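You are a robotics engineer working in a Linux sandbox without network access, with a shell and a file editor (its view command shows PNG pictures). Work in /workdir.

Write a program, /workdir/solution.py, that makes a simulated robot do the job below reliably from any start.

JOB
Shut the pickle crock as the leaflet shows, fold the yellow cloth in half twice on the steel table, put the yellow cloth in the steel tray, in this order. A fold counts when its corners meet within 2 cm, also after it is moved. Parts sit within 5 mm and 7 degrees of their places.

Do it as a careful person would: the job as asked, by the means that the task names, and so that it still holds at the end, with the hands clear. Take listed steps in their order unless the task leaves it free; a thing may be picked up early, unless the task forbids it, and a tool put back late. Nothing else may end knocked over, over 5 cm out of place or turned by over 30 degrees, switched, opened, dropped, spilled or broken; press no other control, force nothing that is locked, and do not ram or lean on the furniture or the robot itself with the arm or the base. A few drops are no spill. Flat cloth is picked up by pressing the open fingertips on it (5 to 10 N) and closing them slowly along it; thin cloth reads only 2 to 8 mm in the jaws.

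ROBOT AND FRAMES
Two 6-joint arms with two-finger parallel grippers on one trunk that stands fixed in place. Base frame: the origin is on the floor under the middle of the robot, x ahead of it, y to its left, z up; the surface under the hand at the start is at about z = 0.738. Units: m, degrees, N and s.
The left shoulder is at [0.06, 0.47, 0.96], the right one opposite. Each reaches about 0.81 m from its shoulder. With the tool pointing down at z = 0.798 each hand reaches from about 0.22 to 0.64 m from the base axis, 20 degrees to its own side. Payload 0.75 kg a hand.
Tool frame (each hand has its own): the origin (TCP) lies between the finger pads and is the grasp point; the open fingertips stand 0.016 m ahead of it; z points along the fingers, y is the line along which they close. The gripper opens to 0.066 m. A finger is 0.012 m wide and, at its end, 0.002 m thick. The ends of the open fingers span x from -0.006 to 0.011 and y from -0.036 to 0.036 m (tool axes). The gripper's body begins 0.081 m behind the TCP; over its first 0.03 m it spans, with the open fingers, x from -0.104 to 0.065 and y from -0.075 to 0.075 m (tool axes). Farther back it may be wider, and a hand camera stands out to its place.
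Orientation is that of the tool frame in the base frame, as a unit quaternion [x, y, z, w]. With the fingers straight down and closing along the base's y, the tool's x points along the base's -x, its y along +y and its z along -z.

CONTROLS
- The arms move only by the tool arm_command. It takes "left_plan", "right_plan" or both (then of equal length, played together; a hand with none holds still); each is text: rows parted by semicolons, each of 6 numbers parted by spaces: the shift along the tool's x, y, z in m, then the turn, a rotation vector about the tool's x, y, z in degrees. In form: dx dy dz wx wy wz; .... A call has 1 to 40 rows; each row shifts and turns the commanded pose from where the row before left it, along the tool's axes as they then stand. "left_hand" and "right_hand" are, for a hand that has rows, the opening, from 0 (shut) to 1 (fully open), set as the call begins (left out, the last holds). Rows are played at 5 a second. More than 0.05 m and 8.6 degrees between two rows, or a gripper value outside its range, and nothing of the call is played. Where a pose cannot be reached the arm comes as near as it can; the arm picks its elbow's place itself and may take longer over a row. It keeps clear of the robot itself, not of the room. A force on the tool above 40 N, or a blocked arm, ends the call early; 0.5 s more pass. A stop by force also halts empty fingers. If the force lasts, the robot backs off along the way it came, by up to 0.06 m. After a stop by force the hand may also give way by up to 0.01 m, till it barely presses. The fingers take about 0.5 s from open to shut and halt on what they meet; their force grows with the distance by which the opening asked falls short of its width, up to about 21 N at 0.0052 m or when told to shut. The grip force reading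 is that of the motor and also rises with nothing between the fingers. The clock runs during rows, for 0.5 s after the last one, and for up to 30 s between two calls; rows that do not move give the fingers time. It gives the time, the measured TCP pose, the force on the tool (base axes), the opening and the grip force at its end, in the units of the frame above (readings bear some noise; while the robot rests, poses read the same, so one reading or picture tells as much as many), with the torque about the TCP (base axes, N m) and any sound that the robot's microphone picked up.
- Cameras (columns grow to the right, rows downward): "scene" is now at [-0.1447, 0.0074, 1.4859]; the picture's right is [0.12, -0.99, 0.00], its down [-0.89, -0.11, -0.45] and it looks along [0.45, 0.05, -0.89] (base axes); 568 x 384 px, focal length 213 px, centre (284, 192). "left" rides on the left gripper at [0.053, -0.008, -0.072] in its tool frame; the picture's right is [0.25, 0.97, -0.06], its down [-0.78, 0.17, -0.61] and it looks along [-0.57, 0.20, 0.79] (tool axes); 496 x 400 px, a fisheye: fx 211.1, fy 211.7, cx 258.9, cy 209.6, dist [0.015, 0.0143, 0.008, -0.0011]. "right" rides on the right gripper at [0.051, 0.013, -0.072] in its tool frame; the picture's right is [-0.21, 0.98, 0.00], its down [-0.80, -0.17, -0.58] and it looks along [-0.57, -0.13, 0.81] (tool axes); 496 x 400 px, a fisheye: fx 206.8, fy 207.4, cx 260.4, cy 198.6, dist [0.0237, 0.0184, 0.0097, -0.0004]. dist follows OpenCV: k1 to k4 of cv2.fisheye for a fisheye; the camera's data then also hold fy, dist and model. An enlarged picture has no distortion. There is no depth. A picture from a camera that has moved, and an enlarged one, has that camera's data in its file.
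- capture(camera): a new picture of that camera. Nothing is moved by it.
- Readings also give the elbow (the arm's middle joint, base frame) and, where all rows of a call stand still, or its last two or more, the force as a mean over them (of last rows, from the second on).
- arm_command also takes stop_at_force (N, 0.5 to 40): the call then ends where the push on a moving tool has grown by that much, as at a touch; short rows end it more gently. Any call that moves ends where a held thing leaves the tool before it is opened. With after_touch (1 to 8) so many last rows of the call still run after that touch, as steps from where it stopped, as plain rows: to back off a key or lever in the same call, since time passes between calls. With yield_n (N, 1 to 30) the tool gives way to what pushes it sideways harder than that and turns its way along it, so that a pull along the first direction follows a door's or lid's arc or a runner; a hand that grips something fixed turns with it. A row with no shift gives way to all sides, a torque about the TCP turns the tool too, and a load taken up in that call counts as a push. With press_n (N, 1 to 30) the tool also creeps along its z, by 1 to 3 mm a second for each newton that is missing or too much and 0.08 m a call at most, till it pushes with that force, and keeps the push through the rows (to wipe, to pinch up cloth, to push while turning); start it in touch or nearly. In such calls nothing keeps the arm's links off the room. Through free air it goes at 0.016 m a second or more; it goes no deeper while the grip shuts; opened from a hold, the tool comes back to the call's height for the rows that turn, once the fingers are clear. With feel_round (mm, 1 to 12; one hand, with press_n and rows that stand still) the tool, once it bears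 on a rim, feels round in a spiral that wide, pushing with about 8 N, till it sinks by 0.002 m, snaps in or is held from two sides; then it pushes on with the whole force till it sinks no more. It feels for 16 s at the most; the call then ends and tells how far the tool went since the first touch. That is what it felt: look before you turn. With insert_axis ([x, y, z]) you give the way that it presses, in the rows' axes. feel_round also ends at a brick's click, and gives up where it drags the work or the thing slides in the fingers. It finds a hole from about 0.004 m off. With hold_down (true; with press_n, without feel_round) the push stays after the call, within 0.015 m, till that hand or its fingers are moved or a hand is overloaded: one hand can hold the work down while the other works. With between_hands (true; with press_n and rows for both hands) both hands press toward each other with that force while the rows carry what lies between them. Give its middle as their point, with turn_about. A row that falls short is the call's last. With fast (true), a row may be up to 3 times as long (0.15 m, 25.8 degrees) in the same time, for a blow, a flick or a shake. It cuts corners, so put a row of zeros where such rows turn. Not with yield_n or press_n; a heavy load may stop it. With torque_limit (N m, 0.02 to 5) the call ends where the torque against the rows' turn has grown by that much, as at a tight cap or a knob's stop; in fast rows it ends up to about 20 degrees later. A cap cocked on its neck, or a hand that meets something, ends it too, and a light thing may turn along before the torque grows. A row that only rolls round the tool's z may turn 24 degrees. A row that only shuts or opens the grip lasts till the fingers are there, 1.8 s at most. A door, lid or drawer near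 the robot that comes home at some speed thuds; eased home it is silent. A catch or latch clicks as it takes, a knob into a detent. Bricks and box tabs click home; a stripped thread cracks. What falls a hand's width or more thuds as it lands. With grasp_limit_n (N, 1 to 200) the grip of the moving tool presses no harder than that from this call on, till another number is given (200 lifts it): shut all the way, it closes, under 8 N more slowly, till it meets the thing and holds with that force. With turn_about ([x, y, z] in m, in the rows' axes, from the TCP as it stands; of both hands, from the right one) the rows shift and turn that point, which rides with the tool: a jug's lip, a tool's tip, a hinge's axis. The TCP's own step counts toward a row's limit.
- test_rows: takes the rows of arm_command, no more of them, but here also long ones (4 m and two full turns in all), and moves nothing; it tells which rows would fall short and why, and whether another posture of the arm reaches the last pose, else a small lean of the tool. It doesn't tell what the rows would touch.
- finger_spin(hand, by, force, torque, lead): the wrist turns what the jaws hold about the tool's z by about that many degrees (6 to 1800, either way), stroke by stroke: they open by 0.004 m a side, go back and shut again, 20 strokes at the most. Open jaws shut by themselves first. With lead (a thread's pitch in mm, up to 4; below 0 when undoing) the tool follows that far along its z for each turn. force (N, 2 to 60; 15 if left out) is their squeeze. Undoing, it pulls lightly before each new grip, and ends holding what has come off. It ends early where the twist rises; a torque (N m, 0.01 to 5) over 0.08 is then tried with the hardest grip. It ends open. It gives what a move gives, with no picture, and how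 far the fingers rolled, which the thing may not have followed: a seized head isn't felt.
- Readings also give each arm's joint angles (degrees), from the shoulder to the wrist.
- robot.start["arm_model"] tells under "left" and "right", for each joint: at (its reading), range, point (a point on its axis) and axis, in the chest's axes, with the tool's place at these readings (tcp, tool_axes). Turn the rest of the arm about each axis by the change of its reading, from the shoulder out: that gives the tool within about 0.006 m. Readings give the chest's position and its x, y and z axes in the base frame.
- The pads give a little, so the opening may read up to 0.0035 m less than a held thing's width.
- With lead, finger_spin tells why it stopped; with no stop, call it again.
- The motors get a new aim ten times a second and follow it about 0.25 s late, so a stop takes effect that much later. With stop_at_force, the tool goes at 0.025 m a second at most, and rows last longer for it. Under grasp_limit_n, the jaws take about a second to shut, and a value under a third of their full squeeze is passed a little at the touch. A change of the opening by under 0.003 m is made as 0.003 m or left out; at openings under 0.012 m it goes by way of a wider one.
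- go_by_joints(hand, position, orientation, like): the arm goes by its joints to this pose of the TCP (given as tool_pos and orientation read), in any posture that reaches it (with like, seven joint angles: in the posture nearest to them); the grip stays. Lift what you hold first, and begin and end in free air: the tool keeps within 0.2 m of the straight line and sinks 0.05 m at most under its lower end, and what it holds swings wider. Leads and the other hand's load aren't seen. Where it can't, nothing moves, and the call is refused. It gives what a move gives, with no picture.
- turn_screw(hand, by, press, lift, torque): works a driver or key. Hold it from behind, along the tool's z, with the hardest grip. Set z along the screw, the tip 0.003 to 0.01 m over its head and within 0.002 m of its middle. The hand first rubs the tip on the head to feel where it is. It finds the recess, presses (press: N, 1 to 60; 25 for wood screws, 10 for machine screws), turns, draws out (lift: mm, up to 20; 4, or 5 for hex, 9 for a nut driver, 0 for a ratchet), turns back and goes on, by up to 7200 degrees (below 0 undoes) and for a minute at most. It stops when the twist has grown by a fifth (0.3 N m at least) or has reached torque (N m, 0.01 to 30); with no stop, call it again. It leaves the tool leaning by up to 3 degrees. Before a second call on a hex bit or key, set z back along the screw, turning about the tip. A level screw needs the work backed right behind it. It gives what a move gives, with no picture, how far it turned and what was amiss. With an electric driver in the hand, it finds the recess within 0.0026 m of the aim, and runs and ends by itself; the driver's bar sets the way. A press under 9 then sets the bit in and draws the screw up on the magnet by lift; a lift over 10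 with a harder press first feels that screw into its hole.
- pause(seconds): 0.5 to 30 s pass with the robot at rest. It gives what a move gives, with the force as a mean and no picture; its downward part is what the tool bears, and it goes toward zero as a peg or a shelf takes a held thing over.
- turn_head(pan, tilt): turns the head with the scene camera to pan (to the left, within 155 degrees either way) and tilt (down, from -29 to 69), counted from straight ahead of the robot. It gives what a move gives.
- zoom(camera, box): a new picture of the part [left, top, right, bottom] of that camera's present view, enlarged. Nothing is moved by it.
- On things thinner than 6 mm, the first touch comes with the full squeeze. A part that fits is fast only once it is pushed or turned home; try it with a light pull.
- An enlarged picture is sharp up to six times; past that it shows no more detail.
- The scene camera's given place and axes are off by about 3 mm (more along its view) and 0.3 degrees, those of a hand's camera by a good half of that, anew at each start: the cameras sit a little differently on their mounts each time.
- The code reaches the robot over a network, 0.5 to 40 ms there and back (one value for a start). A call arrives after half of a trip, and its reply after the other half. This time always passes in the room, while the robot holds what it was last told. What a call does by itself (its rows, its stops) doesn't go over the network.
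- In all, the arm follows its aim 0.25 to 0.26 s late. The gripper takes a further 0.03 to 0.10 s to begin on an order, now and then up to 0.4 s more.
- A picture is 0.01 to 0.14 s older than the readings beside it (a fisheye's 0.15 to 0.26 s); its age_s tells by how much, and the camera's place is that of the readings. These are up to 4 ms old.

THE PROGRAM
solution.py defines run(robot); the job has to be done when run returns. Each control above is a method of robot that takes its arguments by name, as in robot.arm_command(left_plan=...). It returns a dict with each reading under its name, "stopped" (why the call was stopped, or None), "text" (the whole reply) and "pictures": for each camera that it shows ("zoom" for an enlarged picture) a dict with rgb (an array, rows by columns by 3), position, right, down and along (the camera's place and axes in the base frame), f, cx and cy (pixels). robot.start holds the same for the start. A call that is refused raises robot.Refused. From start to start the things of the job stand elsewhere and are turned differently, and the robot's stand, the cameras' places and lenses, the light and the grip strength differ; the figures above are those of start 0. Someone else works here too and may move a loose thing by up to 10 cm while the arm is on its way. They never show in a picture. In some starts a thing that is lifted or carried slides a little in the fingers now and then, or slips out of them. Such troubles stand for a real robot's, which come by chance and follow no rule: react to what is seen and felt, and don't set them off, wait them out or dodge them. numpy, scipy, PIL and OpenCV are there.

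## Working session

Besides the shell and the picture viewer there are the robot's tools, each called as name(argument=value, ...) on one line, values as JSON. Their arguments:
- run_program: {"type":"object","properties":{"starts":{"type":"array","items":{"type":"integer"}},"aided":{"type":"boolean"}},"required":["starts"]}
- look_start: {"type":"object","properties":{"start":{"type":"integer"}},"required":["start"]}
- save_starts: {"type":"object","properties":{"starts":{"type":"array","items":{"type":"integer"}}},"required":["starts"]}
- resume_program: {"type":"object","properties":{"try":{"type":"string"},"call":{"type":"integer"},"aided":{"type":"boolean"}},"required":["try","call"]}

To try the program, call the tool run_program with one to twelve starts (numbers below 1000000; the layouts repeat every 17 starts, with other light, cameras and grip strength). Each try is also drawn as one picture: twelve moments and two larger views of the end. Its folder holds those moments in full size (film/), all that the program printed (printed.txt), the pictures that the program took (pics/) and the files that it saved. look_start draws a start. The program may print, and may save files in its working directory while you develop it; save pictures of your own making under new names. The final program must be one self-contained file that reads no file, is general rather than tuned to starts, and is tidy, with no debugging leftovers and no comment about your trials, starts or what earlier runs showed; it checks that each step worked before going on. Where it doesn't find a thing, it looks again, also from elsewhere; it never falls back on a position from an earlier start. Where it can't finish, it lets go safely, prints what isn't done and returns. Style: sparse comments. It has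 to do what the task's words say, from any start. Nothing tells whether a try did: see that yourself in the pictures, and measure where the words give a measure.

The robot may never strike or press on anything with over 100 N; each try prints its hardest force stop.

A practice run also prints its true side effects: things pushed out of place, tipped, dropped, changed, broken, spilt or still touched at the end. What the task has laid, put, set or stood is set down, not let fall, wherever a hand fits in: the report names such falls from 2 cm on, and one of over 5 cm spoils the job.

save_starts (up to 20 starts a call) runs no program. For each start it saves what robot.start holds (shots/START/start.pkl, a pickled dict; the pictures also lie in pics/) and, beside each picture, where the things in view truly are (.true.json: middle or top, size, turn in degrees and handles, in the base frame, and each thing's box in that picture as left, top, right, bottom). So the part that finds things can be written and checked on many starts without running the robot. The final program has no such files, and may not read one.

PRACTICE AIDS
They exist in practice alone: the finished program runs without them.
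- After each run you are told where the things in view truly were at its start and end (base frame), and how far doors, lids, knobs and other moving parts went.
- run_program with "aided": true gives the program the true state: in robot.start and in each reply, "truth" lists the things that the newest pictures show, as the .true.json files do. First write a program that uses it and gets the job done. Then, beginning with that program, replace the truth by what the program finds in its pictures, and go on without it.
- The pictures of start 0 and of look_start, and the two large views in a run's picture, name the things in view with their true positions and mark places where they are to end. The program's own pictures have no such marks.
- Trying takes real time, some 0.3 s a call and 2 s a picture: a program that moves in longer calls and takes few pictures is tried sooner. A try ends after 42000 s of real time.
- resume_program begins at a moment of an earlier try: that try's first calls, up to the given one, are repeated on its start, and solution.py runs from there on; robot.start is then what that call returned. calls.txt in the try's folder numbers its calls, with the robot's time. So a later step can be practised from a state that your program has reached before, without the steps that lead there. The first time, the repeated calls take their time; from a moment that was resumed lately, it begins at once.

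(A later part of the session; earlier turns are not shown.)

```bash
cd /workdir/dev; EX='calib\|look\|press\|hang\|state\|drawn\|grasp\|before\|rim\|row 1 (' ./dd 51 1 13 15 2 4 8 12 14 | cut -c1-130 | tr -s ' '
```

```text
== 1
42 pinch [2.2 2.1] [2.2 2. ] [-2 6]
67 pinch [2. 2.1] [1.8 2.1] [13 27]
68 STOP ['left hand out of reach, approached as far as the arm can: row 22 (row 22: the arm is stretched; short by 0.007 m and 0.0
68 SETBACK a pose is out of reach
97 pinch [2.1 2.3] [2. 2.3] [ 9 16]
98 STOP ['left hand out of reach, approached as far as the arm can: row 12 (row 12: the arm is stretched; short by 0.005 m and 0.0
98 SETBACK a pose is out of reach
127 pinch [7.2 8.8] [2.9 8.7] [ 8 14]
128 STOP ['right hand out of reach, approached as far as the arm can: row 5 (row 5: joint 2 at its end (1 is at the shoulder); sho
128 SETBACK a pose is out of reach
136 STOP ['right hand out of reach, approached as far as the arm can: row 16 (row 16: the arm is stretched; short by 0.034 m and 0
== 13
49 pinch [2.2 2. ] [2. 2.] [ 8 12]
102 pinch [ 4.7 10.7] [ 4.7 10.6] [24 20]
104 lifted sp 110 [-4 14 -5] [-4 16 0] [ 4.7 10.6]
105 lowest 15
112 over 4 T [-40 -16 19] [ 4 -3 1] [-42 -4 16] [-43 -2 21] 6
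115 over 4 T [-41 -15 21] [ 5 -2 1] [-43 -3 18] [-44 -1 23] 8
118 over 4 T [-33 -23 18] [ 5 -3 1] [-36 -11 15] [-37 -9 19] 1
123 swept 3 T [ 28 -19 48] [ 5 -2 1] [-2 -6 18] [ 8 -7 17]
140 ironed 2 T [-11 -19 8] [ 3 -2 1] [ 5 -4 13] [10 -3 11]
160 ironed -1 T [ 3 -24 6] [ 4 -1 2] [ 7 -2 13] [11 -2 12]
179 ironed 9 T [ 11 -29 6] [ 5 -1 1] [ 9 -2 13] [14 0 12]
185 FOLD2 [4 0] [ 8 -1] [14 2] [2 8 9 1] 0.25 max 14 15
217 pinch [8.2] [7.] [4]
228 TRAY [3 6] [ 8 -18] [11 -5] [ 8 14 15 9] 0.24 max 25 25
228 TRAY at [-4 18 6] moved 0
== 15
42 pinch [2. 2.] [2. 2.] [10 12]
88 pinch [3.1 4.2] [2.9 4. ] [23 24]
90 lifted sp 102 [-3 12 -3] [-4 16 -1] [2.9 4. ]
91 lowest 7
98 over 5 T [-42 -21 14] [ 2 -4 1] [-46 -12 11] [-47 -9 13] 9
101 over 6 T [-42 -20 15] [ 3 -4 1] [-46 -11 12] [-47 -8 15] 10
104 over 5 T [-40 -21 14] [ 3 -4 1] [-44 -12 11] [-45 -10 13] 8
109 swept 5 T [ 18 -18 46] [ 3 -4 1] [ -8 -23 9] [12 -8 19]
126 ironed 7 T [ -7 -28 9] [ 3 -3 1] [ 0 -12 7] [15 -4 15]
143 ironed 8 T [ 7 -26 7] [ 2 -4 1] [ 7 -11 8] [18 -3 10]
159 ironed 13 T [ 11 -29 8] [ 3 -4 1] [ 13 -11 8] [19 -1 8]
165 FOLD2 [ 4 -3] [ 15 -10] [19 2] [2 9 8 1] 0.26 max 19 20
200 pinch [4.8] [4.8] [5]
211 TRAY [-1 4] [ 9 -15] [ 17 -10] [ 7 13 13 5] 0.24 max 23 24
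211 TRAY at [0 5 7] moved 0
== 2
57 pinch [1.9 2.2] [1.9 1.9] [13 26]
58 STOP ['left hand out of reach, approached as far as the arm can: row 24 (row 24: the arm is stretched; short by 0.005 m and 0.0
58 SETBACK a pose is out of reach
87 pinch [3. 2.2] [3. 2.2] [11 19]
88 STOP ['left hand out of reach, approached as far as the arm can: row 13 (row 13: the arm is stretched; short by 0.017 m and 0.0
88 SETBACK a pose is out of reach
119 pinch [4.4 7. ] [4.1 2.6] [10 16]
120 STOP ['left hand out of reach, approached as far as the arm can: row 7 (row 7: the arm is stretched; short by 0.005 m and 0.0 
120 SETBACK a pose is out of reach
146 pinch [0. 2.6] [0. 2.6] [ 5 12]
146 pinch:1053 < spread_out:1103 < fold:1213 < persist:39 < main:1299 < run:1277 Setback('the fingers have missed the cloth')
== 4
45 pinch [1.9 6. ] [1.9 1.9] [2 7]
66 STOP ['left hand out of reach, approached as far as the arm can: row 2 (row 2: joint 2 at its end (1 is at the shoulder); short
66 SETBACK a pose is out of reach
94 pinch [2.2 4.5] [2.2 4.3] [13 5]
96 lifted sp 103 [-11 12 -13] [-6 7 17] [2.2 4.3]
97 lowest 13
104 over 10 T [-38 -20 17] [ 3 -6 1] [-46 -7 7] [-46 -13 34] 11
107 over 10 T [-37 -22 18] [ 3 -6 1] [-46 -9 7] [-45 -16 34] 10
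110 over 10 T [-37 -22 18] [ 3 -5 1] [-45 -9 7] [-44 -15 34] 9
115 swept 9 T [ -7 -17 52] [ 3 -5 1] [-23 -7 20] [11 -5 6]
132 ironed 11 T [-16 -22 9] [ 3 -6 1] [ -1 -11 12] [13 -2 4]
153 ironed 10 T [ -8 -19 8] [ 4 -6 1] [ 1 -11 16] [13 0 2]
159 STOP ['right hand out of reach, approached as far as the arm can: row 19 (row 19: joint 2 at its end (1 is at the shoulder); s
159 SETBACK a pose is out of reach
163 FOLD2 [ 5 -5] [ 2 -10] [13 1] [ 2 4 12 1] 0.27 max 16 17
198 pinch [8.1] [8.] [2]
209 TRAY [ 1 -1] [ 2 -16] [12 -5] [ 7 9 16 5] 0.24 max 16 19
209 TRAY at [-17 28 6] moved 0
== 8
48 pinch [2. 1.8] [2. 1.7] [ 8 10]
94 pinch [2.1 6.6] [2.1 5.5] [24 13]
96 lifted sp 105 [-8 9 -2] [-8 13 5] [2.1 5.5]
97 lowest 17
104 over 8 T [-25 -19 15] [ 2 -6 1] [-33 -10 12] [-34 -6 19] -1
109 swept 7 T [ 9 -15 53] [ 2 -6 1] [-10 -15 14] [-1 -4 10]
125 ironed 15 T [-17 -18 9] [ 0 -6 1] [ -5 -11 11] [ 3 -1 7]
145 ironed 9 T [ -4 -28 8] [ 2 -6 1] [ 3 -10 10] [4 0 7]
151 STOP ['right hand out of reach, approached as far as the arm can: row 19 (row 19: joint 2 at its end (1 is at the shoulder); s
151 SETBACK a pose is out of reach
155 FOLD2 [ 3 -6] [ 2 -9] [5 1] [ 2 5 11 1] 0.26 max 10 13
189 pinch [10.6] [10.4] [8]
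200 TRAY [ 0 -1] [ -5 -11] [ 3 -1] [ 6 9 15 5] 0.23 max 13 15
200 TRAY at [-1 18 7] moved 0
== 12
46 pinch [2. 2.] [2. 2.] [15 7]
101 pinch [2.3 2.3] [1.7 2.3] [18 11]
103 lifted sp 106 [-38 -14 -41] [-8 12 9] [1.7 2. ]
104 lowest -24
104 SETBACK the lower layer is not in the fingers
142 pinch [2. 3.8] [1.7 3.5] [27 2]
144 lifted sp 107 [-40 -13 -22] [-7 24 13] [1.7 3.5]
145 lowest -19
145 SETBACK the lower layer is not in the fingers
190 pinch [1.7 2.6] [1.7 2.6] [26 2]
192 lifted sp 109 [-47 -15 -27] [-7 26 9] [1.7 2.6]
193 lowest -30
193 SETBACK the lower layer is not in the fingers
239 pinch [2. 1.7] [2. 1.7] [25 17]
241 lifted sp 113 [-39 7 -35] [-17 24 -1] [2. 1.7]
242 lowest -24
242 fold_second:1153 < fold:1209 < persist:39 < main:1299 < run:1277 Setback('the lower layer is not in the fingers')
== 14
45 pinch [2. 2.] [2. 2.] [10 13]
91 pinch [6.3 8. ] [2. 4.5] [20 18]
93 lifted sp 112 [-8 6 10] [-8 12 14] [2. 4.5]
94 lowest 6
101 over 7 T [-36 -18 15] [ 0 -2 1] [-45 -14 24] [-45 -8 28] 9
104 over 7 T [-36 -20 14] [ 1 -2 1] [-45 -18 24] [-45 -12 28] 9
107 over 7 T [-36 -19 13] [ 1 -2 1] [-46 -15 23] [-45 -10 27] 9
112 swept 6 T [ -2 -17 48] [ 2 -3 1] [-59 -17 12] [ 3 -7 4]
129 ironed 8 T [-22 -21 6] [ 0 -2 1] [-12 -9 7] [ 2 -6 5]
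149 ironed 9 T [ -9 -29 6] [ 1 -2 1] [ -3 -10 7] [ 2 -4 5]
168 ironed 13 T [ 4 -17 4] [ 0 -2 1] [-8 1 9] [-1 0 5]
174 FOLD2 [ 0 -3] [-7 -3] [ 0 -1] [3 5 8 1] 0.25 max 8 10
210 pinch [12.5] [12.] [1]
221 TRAY [-1 -1] [-5 -8] [ 3 -6] [ 7 8 10 5] 0.23 max 9 10
221 TRAY at [-2 20 8] moved 0
```

```bash
cd /workdir/dev; ls; cat mk; wc -l m_*.py; cat m_motion.py
```

```text
a1.py
a10.py
a11.py
a12.py
a13.py
a14.py
a15.py
a16.py
a17.py
a18.py
a19.py
a2.py
a20.py
a21.py
a22.py
a23.py
a24.py
a25.py
a3.py
a4.py
a5.py
a6.py
a7.py
a8.py
a9.py
base.py
cal.pkl
dd
ed.py
env.py
f1.py
f2.py
ids.py
kin.py
last.py
lay.py
lg.py
lint.py
m_cloth.py
m_crock.py
m_motion.py
m_scene.py
m_shapes.py
m_vision.py
mk
mont.py
o1.txt
o2.txt
old
q.py
q2.py
rec.py
rings.pkl
show.py
survey.py
t1.py
t10.py
t11.py
t12.py
t13.py
t14.py
t15.py
t16.py
t17.py
t18.py
t19.py
t2.py
t20.py
t21.py
t22.py
t23.py
t24.py
t25.py
t26.py
t27.py
t28.py
t29.py
t3.py
t30.py
t31.py
t32.py
t33.py
t34.py
t4.py
t5.py
t6.py
t7.py
t8.py
t9.py
x.py
cd /workdir/dev; cat m_motion.py m_vision.py m_scene.py m_shapes.py m_crock.py m_cloth.py rec.py ids.py x.py $@ > ../solution.py; python -m py_compile ../solution.py
 python lint.py
  321 m_cloth.py
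  274 m_crock.py
  242 m_motion.py
  136 m_scene.py
   71 m_shapes.py
  190 m_vision.py
 1234 total
"""Shuts the pickle crock, folds the yellow cloth twice and lays it in the steel tray."""
from dataclasses import dataclass
from functools import cached_property
from itertools import product

import cv2
import numpy as np
from scipy import ndimage as ndi
from scipy.optimize import least_squares
from scipy.spatial.transform import Rotation as Rot

UP = np.array([0.0, 0.0, 1.0])
DOWN = Rot.from_quat([0, 1, 0, 0])
HANDS = ("left", "right")

# Arm and gripper (m)
UPPER_ARM, FOREARM, HAND_LENGTH = 0.30588, 0.3, 0.19975
TIP = 0.016
FULL_OPENING = 0.066
HAND_BOXES = (((-0.024, 0.024), 0.045, (-0.081, -0.035)), ((-0.036, 0.036), 0.075, (-0.105, -0.081)),
              ((-0.036, 0.036), 0.036, (-0.235, -0.105)), ((0.045, 0.068), 0.022, (-0.095, -0.06)),
              ((-0.117, -0.07), 0.024, (-0.135, -0.085)))
HAND_POINTS = np.array([point for x, y, z in HAND_BOXES
                        for point in product(np.linspace(*x, 4), np.linspace(-y, y, 9), np.linspace(*z, 4))]
                       + list(product((-0.006, 0.011), (-0.036, 0.036), (-0.01, TIP))))


class Setback(Exception):
    """A step did not work out."""


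def persist(step, tries):
    for _ in range(tries - 1):
        try:
            return step()
        except Setback as setback:
            dbg('SETBACK', setback)
            print(f"Trying again: {setback}")
    return step()


# ---------------------------------------------------------------- geometry

def length(v):
    return np.linalg.norm(v, axis=-1)


def unit(v):
    return v / np.maximum(length(v), 1e-12)[..., None]


def level(v):
    return v * np.array([1.0, 1.0, 0.0])


def at_height(p, z):
    return np.array([p[0], p[1], z])


def heading(v):
    return np.arctan2(v[1], v[0])


def direction(angle):
    return np.array([np.cos(angle), np.sin(angle), 0.0])


def wrap(angle, period=2 * np.pi):
    return (angle + period / 2) % period - period / 2


def attitude(yaw, lean=0.0):
    """Fingers down, closing across the heading `yaw`, their tips swung along it by `lean`."""
    return Rot.from_euler("ZY", [yaw, -lean]) * DOWN


def swing(start, end):
    """The least turn that takes one unit vector to another."""
    return Rot.from_rotvec(unit(np.cross(start, end)) * np.arccos(np.clip(start @ end, -1, 1)))


def grid(centre, yaw, half_x, half_y, cell):
    a, b = np.meshgrid(np.arange(-half_x, half_x, cell), np.arange(-half_y, half_y, cell), indexing="ij")
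    return centre + a[..., None] * direction(yaw) + b[..., None] * direction(yaw + np.pi / 2)


def box_corners(centre, yaw, size):
    return np.array([centre + direction(yaw) * size[0] * a / 2 + direction(yaw + np.pi / 2) * size[1] * b / 2
                     for a, b in ((-1, -1), (1, -1), (1, 1), (-1, 1))])


# ---------------------------------------------------------------- motion

class Arm:
    """One arm. `pos` and `rot` are its calibrated pose; `reading` and `aim` are in the motors' terms."""

    def __init__(self, name, start):
        self.name = name
        self.side = 1 if name == "left" else -1
        self.shoulder = np.add(start["chest position"], start["arm_model"][name]["point"][1])
        self.errors = np.zeros(17)
        self.lead = np.zeros(3)
        self.read(start)
        self.aim = self.reading

    def read(self, reply):
        self.reading = np.array(reply[self.name + "_tool_pos"], float), Rot.from_quat(reply[self.name + "_orientation"])
        self.pos, self.rot = self.corrected(*self.reading)
        self.force = np.array(reply.get(self.name + "_mean force", reply[self.name + "_wrist_force"]))
        self.push, self.torque = self.force[2], np.array(reply[self.name + "_ft_torque"])
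        self.width = reply[self.name + "_gripper_width"]

    def links(self, pos, rot):
        wrist = pos - HAND_LENGTH * rot.apply(UP)
        out = wrist - self.shoulder
        span = min(length(out), UPPER_ARM + FOREARM - 1e-6)
        slope = np.arccos(unit(out)[2]) - np.arccos((UPPER_ARM ** 2 + span ** 2 - FOREARM ** 2) / (2 * UPPER_ARM * span))
        return self.shoulder + UPPER_ARM * (np.sin(slope) * unit(level(out)) + np.cos(slope) * UP), wrist

    def error_basis(self, pos, rot):
        """How joint offsets, sag, and shifts of tool and base move the tool: one twist a column."""
        elbow, wrist = self.links(pos, rot)
        axes = rot.as_matrix().T
        across, fore = unit(np.cross(UP, wrist - self.shoulder)), unit(wrist - elbow)
        hinges = [(UP, self.shoulder), (across, self.shoulder), (across, elbow), (fore, wrist),
                  (unit(np.cross(fore, axes[2])), wrist), *((axis, pos) for axis in axes)]
        turns = [np.r_[np.cross(axis, pos - point), axis] for axis, point in hinges]
        ahead = np.cross(across, UP)
        sags = [turns[1] * (unit(elbow - self.shoulder) @ ahead - 0.5), turns[2] * (fore @ ahead - 1),
                turns[4] * (axes[2] @ ahead)]
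        return np.transpose(turns + sags + [np.r_[axis, 0, 0, 0] for axis in (*axes, *np.eye(3))])

    def likely_errors(self):
        """Maps unit normals to the arm's own errors, which mostly cancel at the fingertips."""
        spread = np.r_[0.025, 0.015, 0.02, 0.04, 0.035, 0.003, 0.003, 0.05, [0.005] * 3, [0.0015] * 3]
        shift = self.error_basis(np.array([0.42, 0.22 * self.side, 0.88]), attitude(-0.3 * self.side))[:3, :14] / 0.002
        return np.linalg.cholesky(np.linalg.inv(np.diag(spread ** -2) + shift.T @ shift))

    def corrected(self, pos, rot):
        twist = self.error_basis(pos, rot) @ self.errors
        return pos + twist[:3], Rot.from_rotvec(twist[3:]) * rot

    def uncorrected(self, pos, rot):
        raw = pos, rot
        for _ in range(3):
            twist = self.error_basis(*raw) @ self.errors
            raw = pos - twist[:3], Rot.from_rotvec(-twist[3:]) * rot
        return raw

    def reaches(self, pos, rot, spare=0.012):
        pos, rot = self.uncorrected(pos, rot)
        pos = pos + spare * unit(level(pos - self.shoulder))
        elbow, wrist = self.links(pos, rot)
        return (length(wrist - self.shoulder) < UPPER_ARM + FOREARM and elbow[2] > self.shoulder[2] + 0.05
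                and length(level(wrist - self.shoulder)) > 0.22 and -0.53 < unit(wrist - elbow) @ rot.apply(UP) < 0.95)

    def within_reach(self, pos, rot):
        nearer = (pos - back * direction(self.bearing(pos)) for back in np.arange(0, 0.3, 0.004))
        return next((p for p in nearer if self.reaches(p, rot)), pos)

    def bearing(self, pos):
        return heading(pos - self.shoulder)


class Body:
    """Moves the arms through poses given in the base frame."""

    RUN_UP = ((-0.008, 0.025), (-0.008, 0.025), (-0.003, 0.025), (0.0015, 0.02), (0.0015, 0.012), (0, 0.005), (0, 0))

    def __init__(self, robot):
        self.robot = robot
        self.arms = self.left, self.right = [Arm(name, robot.start) for name in HANDS]

    def send(self, rows, still=False, **options):
        """Plays up to 40 commanded poses an arm."""
        for arm, poses in rows.items():
            steps = []
            for pos, rot in poses:
                back = arm.aim[1].inv()
                steps.append([*back.apply(pos - arm.aim[0]), *(back * rot).as_rotvec(degrees=True)])
                arm.aim = pos, rot
            options[arm.name + "_plan"] = ";".join(" ".join(f"{v:.6f}" for v in step) for step in steps)
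        reply = self.robot.arm_command(**options)
        for arm in self.arms:
            arm.read(reply)
        short = [arm for arm in rows if f"{arm.name} hand out of reach" in reply["text"]]
        failed = reply["stopped"] or short and not still
        for arm in rows if failed else short:
            arm.aim, arm.lead = arm.reading, np.zeros(3)
        if failed and not still:
            raise Setback(reply["stopped"] or "a pose is out of reach")

    def move(self, paths, speed=0.18, rest=0, opening=None, **options):
        """Takes each arm through its list of poses; the lists are equally long and run in step."""
        step = speed / 5
        turn = min(0.14, 5 * step)
        rows = {arm: [arm.aim] for arm in paths}
        for goals in zip(*paths.values()):
            legs = []
            for arm, (pos, rot) in zip(paths, goals):
                (here, held), (pos, rot) = rows[arm][-1], arm.uncorrected(pos, rot)
                legs.append((arm, here, held, pos + arm.lead - here, (held.inv() * rot).as_rotvec()))
            count = int(np.ceil(max(max(length(d) / step, length(w) / turn, 1) for *_, d, w in legs)))
            for arm, here, held, d, w in legs:
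                rows[arm] += [(here + d * k, held * Rot.from_rotvec(w * k)) for k in np.arange(1, count + 1) / count]
        rows = {arm: poses[1:] + poses[-1:] * rest for arm, poses in rows.items()}
        if opening is not None:
            options.update({arm.name + "_hand": opening / FULL_OPENING for arm in paths})
        for first in range(0, max(map(len, rows.values())), 40):
            self.send({arm: poses[first:first + 40] for arm, poses in rows.items()}, **options)

    def drag(self, paths, speed=0.05):
        """Moves on with the present lead over the true pose, and so with the present push."""
        leads = {arm: arm.lead for arm in paths}
        for arm in paths:
            arm.lead = arm.aim[0] - arm.reading[0]
        self.move({arm: [(pos, arm.aim[1] * arm.reading[1].inv() * rot) for pos, rot in poses] for arm, poses in paths.items()},
                  speed, rest=2)
        for arm in paths:
            arm.lead = leads[arm]

    def shift(self, offsets, speed=0.05, rest=0):
        count = int(np.ceil(max(max(length(d) for d in offsets.values()) * 5 / speed, 1)))
        shares = np.minimum(np.arange(1, count + rest + 1) / count, 1)
        self.send({arm: [(arm.aim[0] + d * k, arm.aim[1]) for k in shares] for arm, d in offsets.items()})

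    def grip(self, arms, opening, rows=3, force=200):
        self.send({arm: [arm.aim] * rows for arm in arms}, still=True, grasp_limit_n=force,
                  **{arm.name + "_hand": opening / FULL_OPENING for arm in arms})

    def settle(self, goals, within=0.0015, tries=5):
        """Comes down onto the goals by the same short run-up until the joints' friction is made up for."""
        for _ in range(tries):
            aside = {arm: direction(arm.bearing(pos) + np.pi / 2) for arm, (pos, _) in goals.items()}
            self.move({arm: [(pos + y * aside[arm] + z * UP, rot) for y, z in self.RUN_UP]
                       for arm, (pos, rot) in goals.items()}, speed=0.12, rest=2)
            misses = {arm: pos - arm.pos for arm, (pos, _) in goals.items()}
            goals = {arm: goal for arm, goal in goals.items() if length(misses[arm] * [1, 1, 0.2]) > within}
            if not goals:
                return
            for arm in goals:
                arm.lead = np.clip(arm.lead + 0.8 * misses[arm], -0.015, 0.015)
```

```bash
cd /workdir/dev; cat m_cloth.py
```

```text
# ---------------------------------------------------------------- the cloth

FLAT, STRIP, PACKET = np.array([(0.297, 0.397), (0.152, 0.397), (0.2, 0.155)])
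LEAST_PLEAT, WHOLE_PACKET = 0.0012, 0.0055
HAND_SPACING, SIDE_LEAN, FULL_LEAN = 0.1, 0.46, 0.55


def by_tips(tip, rot):
    """The pose that puts the fingertips' lower corners at `tip`."""
    return tip - rot.apply([0.0025 - np.clip(0.05 * rot.apply([1, 0, 0])[2], -0.0045, 0.0045), 0, TIP]), rot


def tips_of(arm):
    return 2 * arm.pos - by_tips(arm.pos, arm.rot)[0]


def least_lean(arm, tips, yaw):
    for lean in np.linspace(0, FULL_LEAN, 11):
        if all(arm.reaches(*by_tips(tip, attitude(yaw, lean)), 0.02) for tip in tips):
            break
    return attitude(yaw, lean)


def abreast(arms, tip, ahead, roll=0.0, spacing=HAND_SPACING):
    """Both hands side by side with their jaws along `ahead`, the left one at `tip`."""
    right = np.cross(ahead, UP)
    return {arm: by_tips(tip + (arm.side < 0) * spacing * right,
                         Rot.from_rotvec(roll * right) * attitude(heading(ahead) + arm.side * np.pi / 2, -SIDE_LEAN))
            for arm in arms}


class Outline:
    """The cloth from above. Its corners run near right, far right, far left, near left."""

    def __init__(self, corners, rim):
        self.corners, self.rim, self.centre = corners, rim, corners.mean(0)
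        along, across = [-0.5, 0.5, 0.5, -0.5] @ corners, [-0.5, -0.5, 0.5, 0.5] @ corners
        self.size = np.array([length(along), length(across)])
        self.yaw = heading(along + np.cross(across, UP))
        self.ahead, self.aside = direction(self.yaw), direction(self.yaw + np.pi / 2)
        self.gaps = length(rim - corners[:, None]).min(1)

    @classmethod
    def around(cls, rim):
        yaw = wrap(np.radians(cv2.minAreaRect(rim[:, :2].astype(np.float32))[2]), np.pi / 2)
        axes = Rot.from_euler("z", yaw).as_matrix()
        low, high = np.percentile(rim @ axes, [3, 97], axis=0)
        return cls(box_corners(axes @ (low + high) / 2, yaw, high - low), rim)

    def side(self, arm):
        return self.corners[[3, 2] if arm.side > 0 else [0, 1]]

    def matches(self, size, within):
        return max(*abs(self.size - size), *self.gaps) < within


def find_corners(view, corners, edges, reaches=(10, 6, 3)):
    def shifted(x):
        return corners + np.c_[x.reshape(-1, 2), np.zeros(len(corners))]

    zeros = np.zeros(2 * len(corners))
    return shifted(fit_edges([view], lambda x, _: [(*edge, "yellow") for edge in edges(shifted(x))], zeros, zeros + 0.01, reaches)[0])


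def end_edges(corners):
    """The edge between two corners, given counter-clockwise, and the first bit of either side."""
    along, steps = corners[1] - corners[0], np.linspace(0.1, 1, 20)[:, None]
    out = np.cross(unit(along), UP)
    for corner, sign in zip(corners, (1, -1)):
        yield corner + sign * steps * along / 2, 0 * steps + unit(along)
        yield corner - 0.04 * steps * out, 0 * steps + sign * out


class Cloth:
    def __init__(self, bench):
        self.bench, self.body, self.eyes, self.arms = bench, bench.body, bench.eyes, bench.body.arms
        self.holding = []
        self.folds = self.misses = 0

    def view(self):
        self.bench.park()
        return self.eyes.zoom(self.bench.cloth_rim(self.eyes.zoom(WORK_AREA, 0.68)).mean(0), 0.32)

    def outline(self, view):
        rim = self.bench.cloth_rim(view, 0.002 + 0.002 * self.folds)
        outline = Outline(find_corners(view, Outline.around(rim).corners, lambda corners: [polygon_edge(corners)]), rim)
        dbg('look', I(outline.centre[:2]), I(outline.size), round(np.degrees(outline.yaw), 1), I(outline.gaps))
        return outline

    def find_end(self, view, end):
        """The left corner at the cloth's near (-1) or far (1) end, and the way the cloth runs there."""
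        rim = self.bench.cloth_rim(view, 0.003)
        corners = Outline.around(rim[end * rim[:, 0] > max(end * rim[:, 0]) - 0.08]).corners
        right, left = find_corners(view, corners[[1, 2] if end > 0 else [3, 0]], end_edges)[::end]
        return left, np.cross(unit(left - right), UP)

    def press(self, goals, opening, force):
        """Sets the fingertips down and rolls each hand until both of them bear alike."""
        self.body.move({arm: [(at_height(pos + [-0.04, 0.08 * arm.side, 0], self.bench.table + 0.2), rot),
                              (pos + [0, 0.02 * arm.side, 0.1], rot), (pos + 0.05 * UP, rot)]
                        for arm, (pos, rot) in goals.items()}, 0.2, opening=opening)
        self.body.settle({arm: (pos + 0.016 * UP - 0.003 * direction(arm.bearing(pos)), rot) for arm, (pos, rot) in goals.items()},
                         0.002, 4)
        free, rolls = {arm: min(arm.push, 3) for arm in goals}, {}
        for _ in range(20):
            rows = {}
            for arm, (pos, rot) in goals.items():
                push, gap, tilt = arm.push - free[arm], arm.pos[2] - pos[2], (rot * arm.rot.inv()).as_rotvec()
                if push > 5 and gap > 0.012 or length(tilt) > 0.15:
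                    raise Setback("something is in the hand's way")
                step = max(gap, 0.004) * UP if push < 1 else (force - push) / 1100 * (UP + 0.7 * direction(arm.bearing(pos)))
                if arm in rolls or push > force - 1 and length(tilt[:2]) < 0.02:
                    axis = unit(np.cross(rot.apply([0, 1, 0]), UP))
                    twist = arm.torque @ axis
                    roll = rolls.setdefault(arm, np.copysign(0.008, twist))
                    if abs(twist) < 0.25 * force * opening or abs(roll) < 0.002 or opening < 0.01:
                        continue
                    rolls[arm] = roll if roll * twist > 0 else -roll / 2
                    step, tilt = 0, rolls[arm] * axis
                rows[arm] = [(arm.aim[0] - step * k, Rot.from_rotvec(tilt * k) * arm.aim[1]) for k in (0.3, 0.7, 1, 1, 1)]
            if not rows:
                break
            self.body.send(rows)
        dbg('press', _, *[f'{(arm.pos - pos) * 1000} T{arm.torque @ unit(np.cross(rot.apply([0, 1, 0]), UP)):.2f}' for arm, (pos, rot) in goals.items()])

    def pinch(self, goals, opening, force):
        """Gathers a pleat and lifts it clear of the table."""
        self.press(goals, opening, force)
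        self.holding = list(goals)
        for width in np.linspace(opening, 0, int(opening / 0.005))[1:]:
            self.body.grip(goals, width, 1)
        shut = [arm.width for arm in goals]
        for _ in range(2):
            self.body.send({arm: [(arm.reading[0] + up * UP, arm.aim[1]) for up in (0, 0.006, 0.012, 0.015, 0.015)] for arm in goals},
                           still=True)
        dbg('pinch', np.array(shut) * 1000, np.array([arm.width for arm in goals]) * 1000, I([arm.pos[2] - goals[arm][0][2] for arm in goals]))
        if min(arm.width for arm in goals) < LEAST_PLEAT:
            raise Setback("the fingers have missed the cloth")

    def let_go(self, arms, opening):
        self.holding = []
        self.body.grip(arms, opening, 4)
        self.body.move({arm: [(arm.pos + 0.03 * UP, arm.rot), (arm.pos + [0, 0.015 * arm.side, 0.07], arm.rot)] for arm in arms}, 0.08)

    def set_down(self):
        """Lays down whatever the fingers hold, drawing it out away from the table's edge."""
        arms = self.holding
        if arms:
            tips = np.mean([tips_of(arm) for arm in arms], 0)
            drop = max(tips[2] - self.bench.table - 0.015, 0)
            step = [np.clip(0.44 - tips[0], 0, max(2 * drop - 0.1, 0)), 0, -drop]
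            self.body.send({arm: [(arm.aim[0] + k * np.array(step), arm.aim[1]) for k in np.linspace(0, 1, 20)] for arm in arms}, still=True)
            self.let_go(arms, 0.045)

    def hang_and_lay(self, goals, yaw, drop, way=1, rise=0.0):
        """Lifts the cloth until `drop` of it hangs free, and draws it out on the table away from (1) or toward the robot."""
        middle = np.mean([pos for pos, _ in goals.values()], 0)
        near = max(self.bench.near_edge + 0.005, 0.245) + 0.04 * (way < 0) - middle[0]

        def poses(pos, rot, stations):
            return [(middle + spin.apply(pos - middle) + [ahead, 0, height], spin * rot)
                    for share, ahead, height in stations for spin in [Rot.from_euler("z", -share * yaw)]]

        def follow(*stations, **options):
            self.body.move({arm: poses(*goal, stations) for arm, goal in goals.items()}, **options)

        for run in drop + np.linspace(0.08, 0, 9):
            if all(arm.reaches(*poses(*goal, [(1, near + run, 0.02 if way > 0 else drop + 0.05)])[0]) for arm, goal in goals.items()):
                break
        start, end = (near, near + run)[::way]
        follow((0, rise * drop, drop), (0, rise * drop + min(start, 0) / 4, drop + 0.05), (1, start, drop + 0.05), speed=0.1, rest=4)
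        spy('hang', round(run - drop, 2))
        follow((1, start, drop + 0.012), (1, end - way * (0.95 * drop - 0.02), drop - 0.018), speed=0.08)
        follow((1, end - way * 0.025, 0.028), (1, end, 0.01), speed=0.08, rest=2)
        self.let_go(goals, 0.03)

    def spread_out(self, outline):
        """Hangs the cloth up by its straighter long edge, so that it falls open, and lays it down again."""
        corners = outline.rim[np.argmax(outline.rim @ box_corners(np.zeros(3), outline.yaw, (1, 1)).T, axis=0)]
        near, far = corners[[3, 0]], corners[[2, 1]]
        end = 1 if length(far[0] - far[1]) * (far[:, 0].max() < 0.62) - outline.gaps[[1, 2]].sum() > length(near[0] - near[1]) - outline.gaps[[0, 3]].sum() + 0.02 else -1
        left, right = far if end > 0 else near
        aside = unit(left - right)
        ahead = np.cross(aside, UP)
        goals = {arm: by_tips(corner - 0.02 * end * ahead - 0.018 * arm.side * aside, attitude(heading(ahead) - arm.side * np.pi / 2, 0.5))
                 for arm, corner in zip(self.arms, (left, right))}
        self.folds = self.misses = 0
        self.pinch(goals, 0.034, 11)
        self.hang_and_lay(goals, heading(ahead), FLAT[0] - 0.035, end, -0.4 * end)

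    def fold_first(self, flat):
        """Lifts the cloth by its middle line, so that the halves hang together."""
        tips = {arm: flat.side(arm).mean(0) - 0.05 * arm.side * flat.aside + 0.001 * flat.ahead for arm in self.arms}
        goals = {arm: by_tips(tip, least_lean(arm, [tip, tip + 0.1 * UP], flat.yaw - arm.side * np.pi / 2))
                 for arm, tip in tips.items()}
        self.pinch(goals, 0.042, 11)
        self.hang_and_lay(goals, flat.yaw, FLAT[0] / 2 - 0.014)
        self.folds = 1

    def turn_strip(self, strip, near):
        """Slides the strip with a fingertip of each hand until it runs straight ahead from `near`."""
        yaw = strip.yaw + np.pi / 2 * strip.size.argmax()
        spread, turn = 0.1 * direction(yaw) + 0.035 * direction(yaw + np.pi / 2), -1.03 * yaw

        def pose(arm, share, centre):
            spin = Rot.from_euler("z", share * turn)
            tip = centre + spin.apply(arm.side * spread * (1 + 0.02 * share))
            lean = Rot.from_rotvec(0.48 * direction(arm.bearing(tip) - np.pi / 2))
            return by_tips(tip, lean * spin * attitude(-0.5 * arm.side - turn / 2))

        end = np.array([near + strip.size.max() / 2, np.clip(strip.centre[1], -0.01, 0.01), strip.centre[2]])
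        while end[1] < 0.07 and not self.body.left.reaches(*pose(self.body.left, 1, end), 0.02):
            end[1] += 0.005
        turned = end - [0.06, 0, 0] if yaw > 0.8 else end
        goals = {arm: pose(arm, 0, strip.centre) for arm in self.arms}
        self.press(goals, 0.004, 7)
        self.body.drag({arm: [pose(arm, share, strip.centre + share * (turned - strip.centre)) for share in np.linspace(0, 1, 13)[1:]]
                        + [pose(arm, 1, end)] for arm in goals})
        self.let_go(goals, 0.004)

    def carry(self, tip, ahead, *stations, speed=0.08, rest=2, **options):
        """Takes both hands abreast through stations of (way ahead of `tip`, height over the table, roll)."""
        poses = [abreast(self.arms, at_height(tip + on * ahead, self.bench.table + up), ahead, roll, HAND_SPACING + 0.005)
                 for on, up, roll in stations]
        self.body.move({arm: [pose[arm] for pose in poses] for arm in self.arms}, speed, rest, **options)

    def fold_second(self, corner, ahead):
        """Pinches both layers of the strip's near end, draws the strip within reach, and lays that end on the far one."""
        inset, hem, left = 0.02 + 0.004 * self.misses, 0.04 + 0.002 * self.misses, self.body.left
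        tip = at_height(corner + inset * np.cross(ahead, UP) + (hem / 2 - 0.002) * ahead, self.bench.table)
        self.misses += 1
        self.pinch(abreast(self.arms, tip, ahead), hem + 0.004, 12)
        self.carry(tip, ahead, (0.01, 0.055, 0))
        spy2('lifted')
        lowest = min((self.bench.cloth_rim(self.eyes.zoom(tip + 0.05 * ahead, 0.2)) - tips_of(left)) @ ahead)
        dbg('lowest', I(lowest))
        if lowest < -0.012:
            raise Setback("the lower layer is not in the fingers")
        far = np.array([max(self.bench.near_edge + 0.01, 0.32) + PACKET[0], (2 * tip[1] + HAND_SPACING / 2) / 3, self.bench.table])
        self.carry(far, direction(0), (-0.26, 0.12, 0), (-0.255, 0.19, 0))
        spy2('drawn')

        corner, ahead = self.find_end(self.eyes.zoom(far, 0.25), 1)
        offset = (inset - 0.006) * np.cross(ahead, UP) - (hem - 0.003) * ahead
        self.carry(corner + offset, ahead, (-0.16, 0.16, 0), (-0.08, 0.115, 0))
        for _ in range(3):
            tip = corner + offset
            self.carry(tip, ahead, (-0.022, 0.06, 0), (0, 0.018, 0.1))
            corner = self.see_corner(corner, ahead)
            spy2('over', I((corner + offset - tips_of(left)) @ ahead))
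            if (corner + offset - tips_of(left)) @ ahead < 0.006:
                break
        self.holding, self.folds = [], 2
        for width in (0.016, 0.028, 0.04):
            self.carry(tip, ahead, (width / 2, 0.018 + width / 8, 0.25), opening=width, rest=0)
        self.carry(tip, ahead, (0.02 + SWEEP, 0.024, 0.3), (0.02 + SWEEP, 0.07, 0.3), speed=0.04)
        spy2('swept')
        for behind, roll in ((0.062, 0.06), (0.052, 0.03), (0.048, 0.02)):
            self.smooth(behind, roll)

    def see_corner(self, corner, ahead):
        """The far left corner in the left hand's camera."""
        view = self.eyes.zoom(corner, 0.07, self.body.left)
        corner = corner + np.percentile((self.bench.cloth_rim(view, 0.003) - corner) @ ahead, 92) * ahead
        return find_corners(view, np.array([corner + 0.08 * np.cross(ahead, UP), corner]), lambda c: [*end_edges(c)][2:], (30, 12, 5))[1]

    def smooth(self, behind, roll):
        """One finger of each hand pins the cloth while the other strokes its pinched end flat."""
        corner, ahead = self.find_end(self.view(), 1)
        self.press(abreast(self.arms, corner + 0.02 * np.cross(ahead, UP) - behind * ahead, ahead, roll), 0.004, 6)
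        for width in np.linspace(0.004, FULL_OPENING, 6)[1:]:
            self.body.send({arm: [(arm.aim[0] + 0.007 * ahead, arm.aim[1])] * 2 for arm in self.arms}, still=True,
                           left_hand=width / FULL_OPENING, right_hand=width / FULL_OPENING)
        spy2('ironed')
        self.let_go(self.arms, FULL_OPENING)

    def fold(self):
        """Does the step that the cloth's outline calls for, until it lies folded twice."""
        self.set_down()
        near = max(self.bench.near_edge + 0.033, 0.258)
        for _ in range(8):
            view = self.view()
            outline = self.outline(view)
            spy('state', self.folds)
            if self.folds == 2 and outline.matches(PACKET, 0.04):
                return
            if self.folds == 0 and outline.matches(FLAT, 0.016):
                self.fold_first(outline)
            elif self.folds == 1 and outline.matches(STRIP, 0.018):
                self.turn_strip(outline, near)
            elif self.folds == 1 and outline.matches(STRIP[::-1], 0.08):
                corner, ahead = self.find_end(view, -1)
                if corner[0] + min(STRIP[0] * ahead[1], 0) > near - 0.02:
                    self.fold_second(corner, ahead)
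                else:
                    self.turn_strip(outline, near)
            else:
                self.spread_out(outline)
        raise Setback("the cloth does not lie as it should")

    def put_in_tray(self):
        """Takes the folded cloth by its closed side and draws it over the tray's rim."""
        arm, table = self.body.right, self.bench.table
        self.set_down()
        packet = self.outline(self.view())
        tray, yaw = self.bench.find_tray()
        tip = at_height(packet.side(arm).mean(0) + (FULL_OPENING / 2 - 0.003) * packet.aside, table + 0.004)
        rot = least_lean(arm, [tip, tip + 0.1 * UP], packet.yaw)
        self.pinch({arm: by_tips(tip, Rot.from_rotvec(0.07 * packet.ahead) * rot)}, FULL_OPENING, 14)
        spy('grasp')
        aside = direction(yaw + np.pi / 2)
        before = tray + 0.19 * aside
        rot = least_lean(arm, [before], yaw)
        self.body.move({arm: [by_tips(before + 0.012 * UP, rot)]}, 0.06)
        spy('before')
        self.body.move({arm: [by_tips(tray + out * aside + up * UP, rot) for out, up in ((0.16, 0.06), (0.06, 0.055))]}, 0.06)
        spy('rim')
        self.body.move({arm: [by_tips(tray + out * aside + up * UP, rot) for out, up in ((0, 0.03), (-0.025, 0.015))]}, 0.06, rest=2)
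        self.let_go([arm], 0.04)
```

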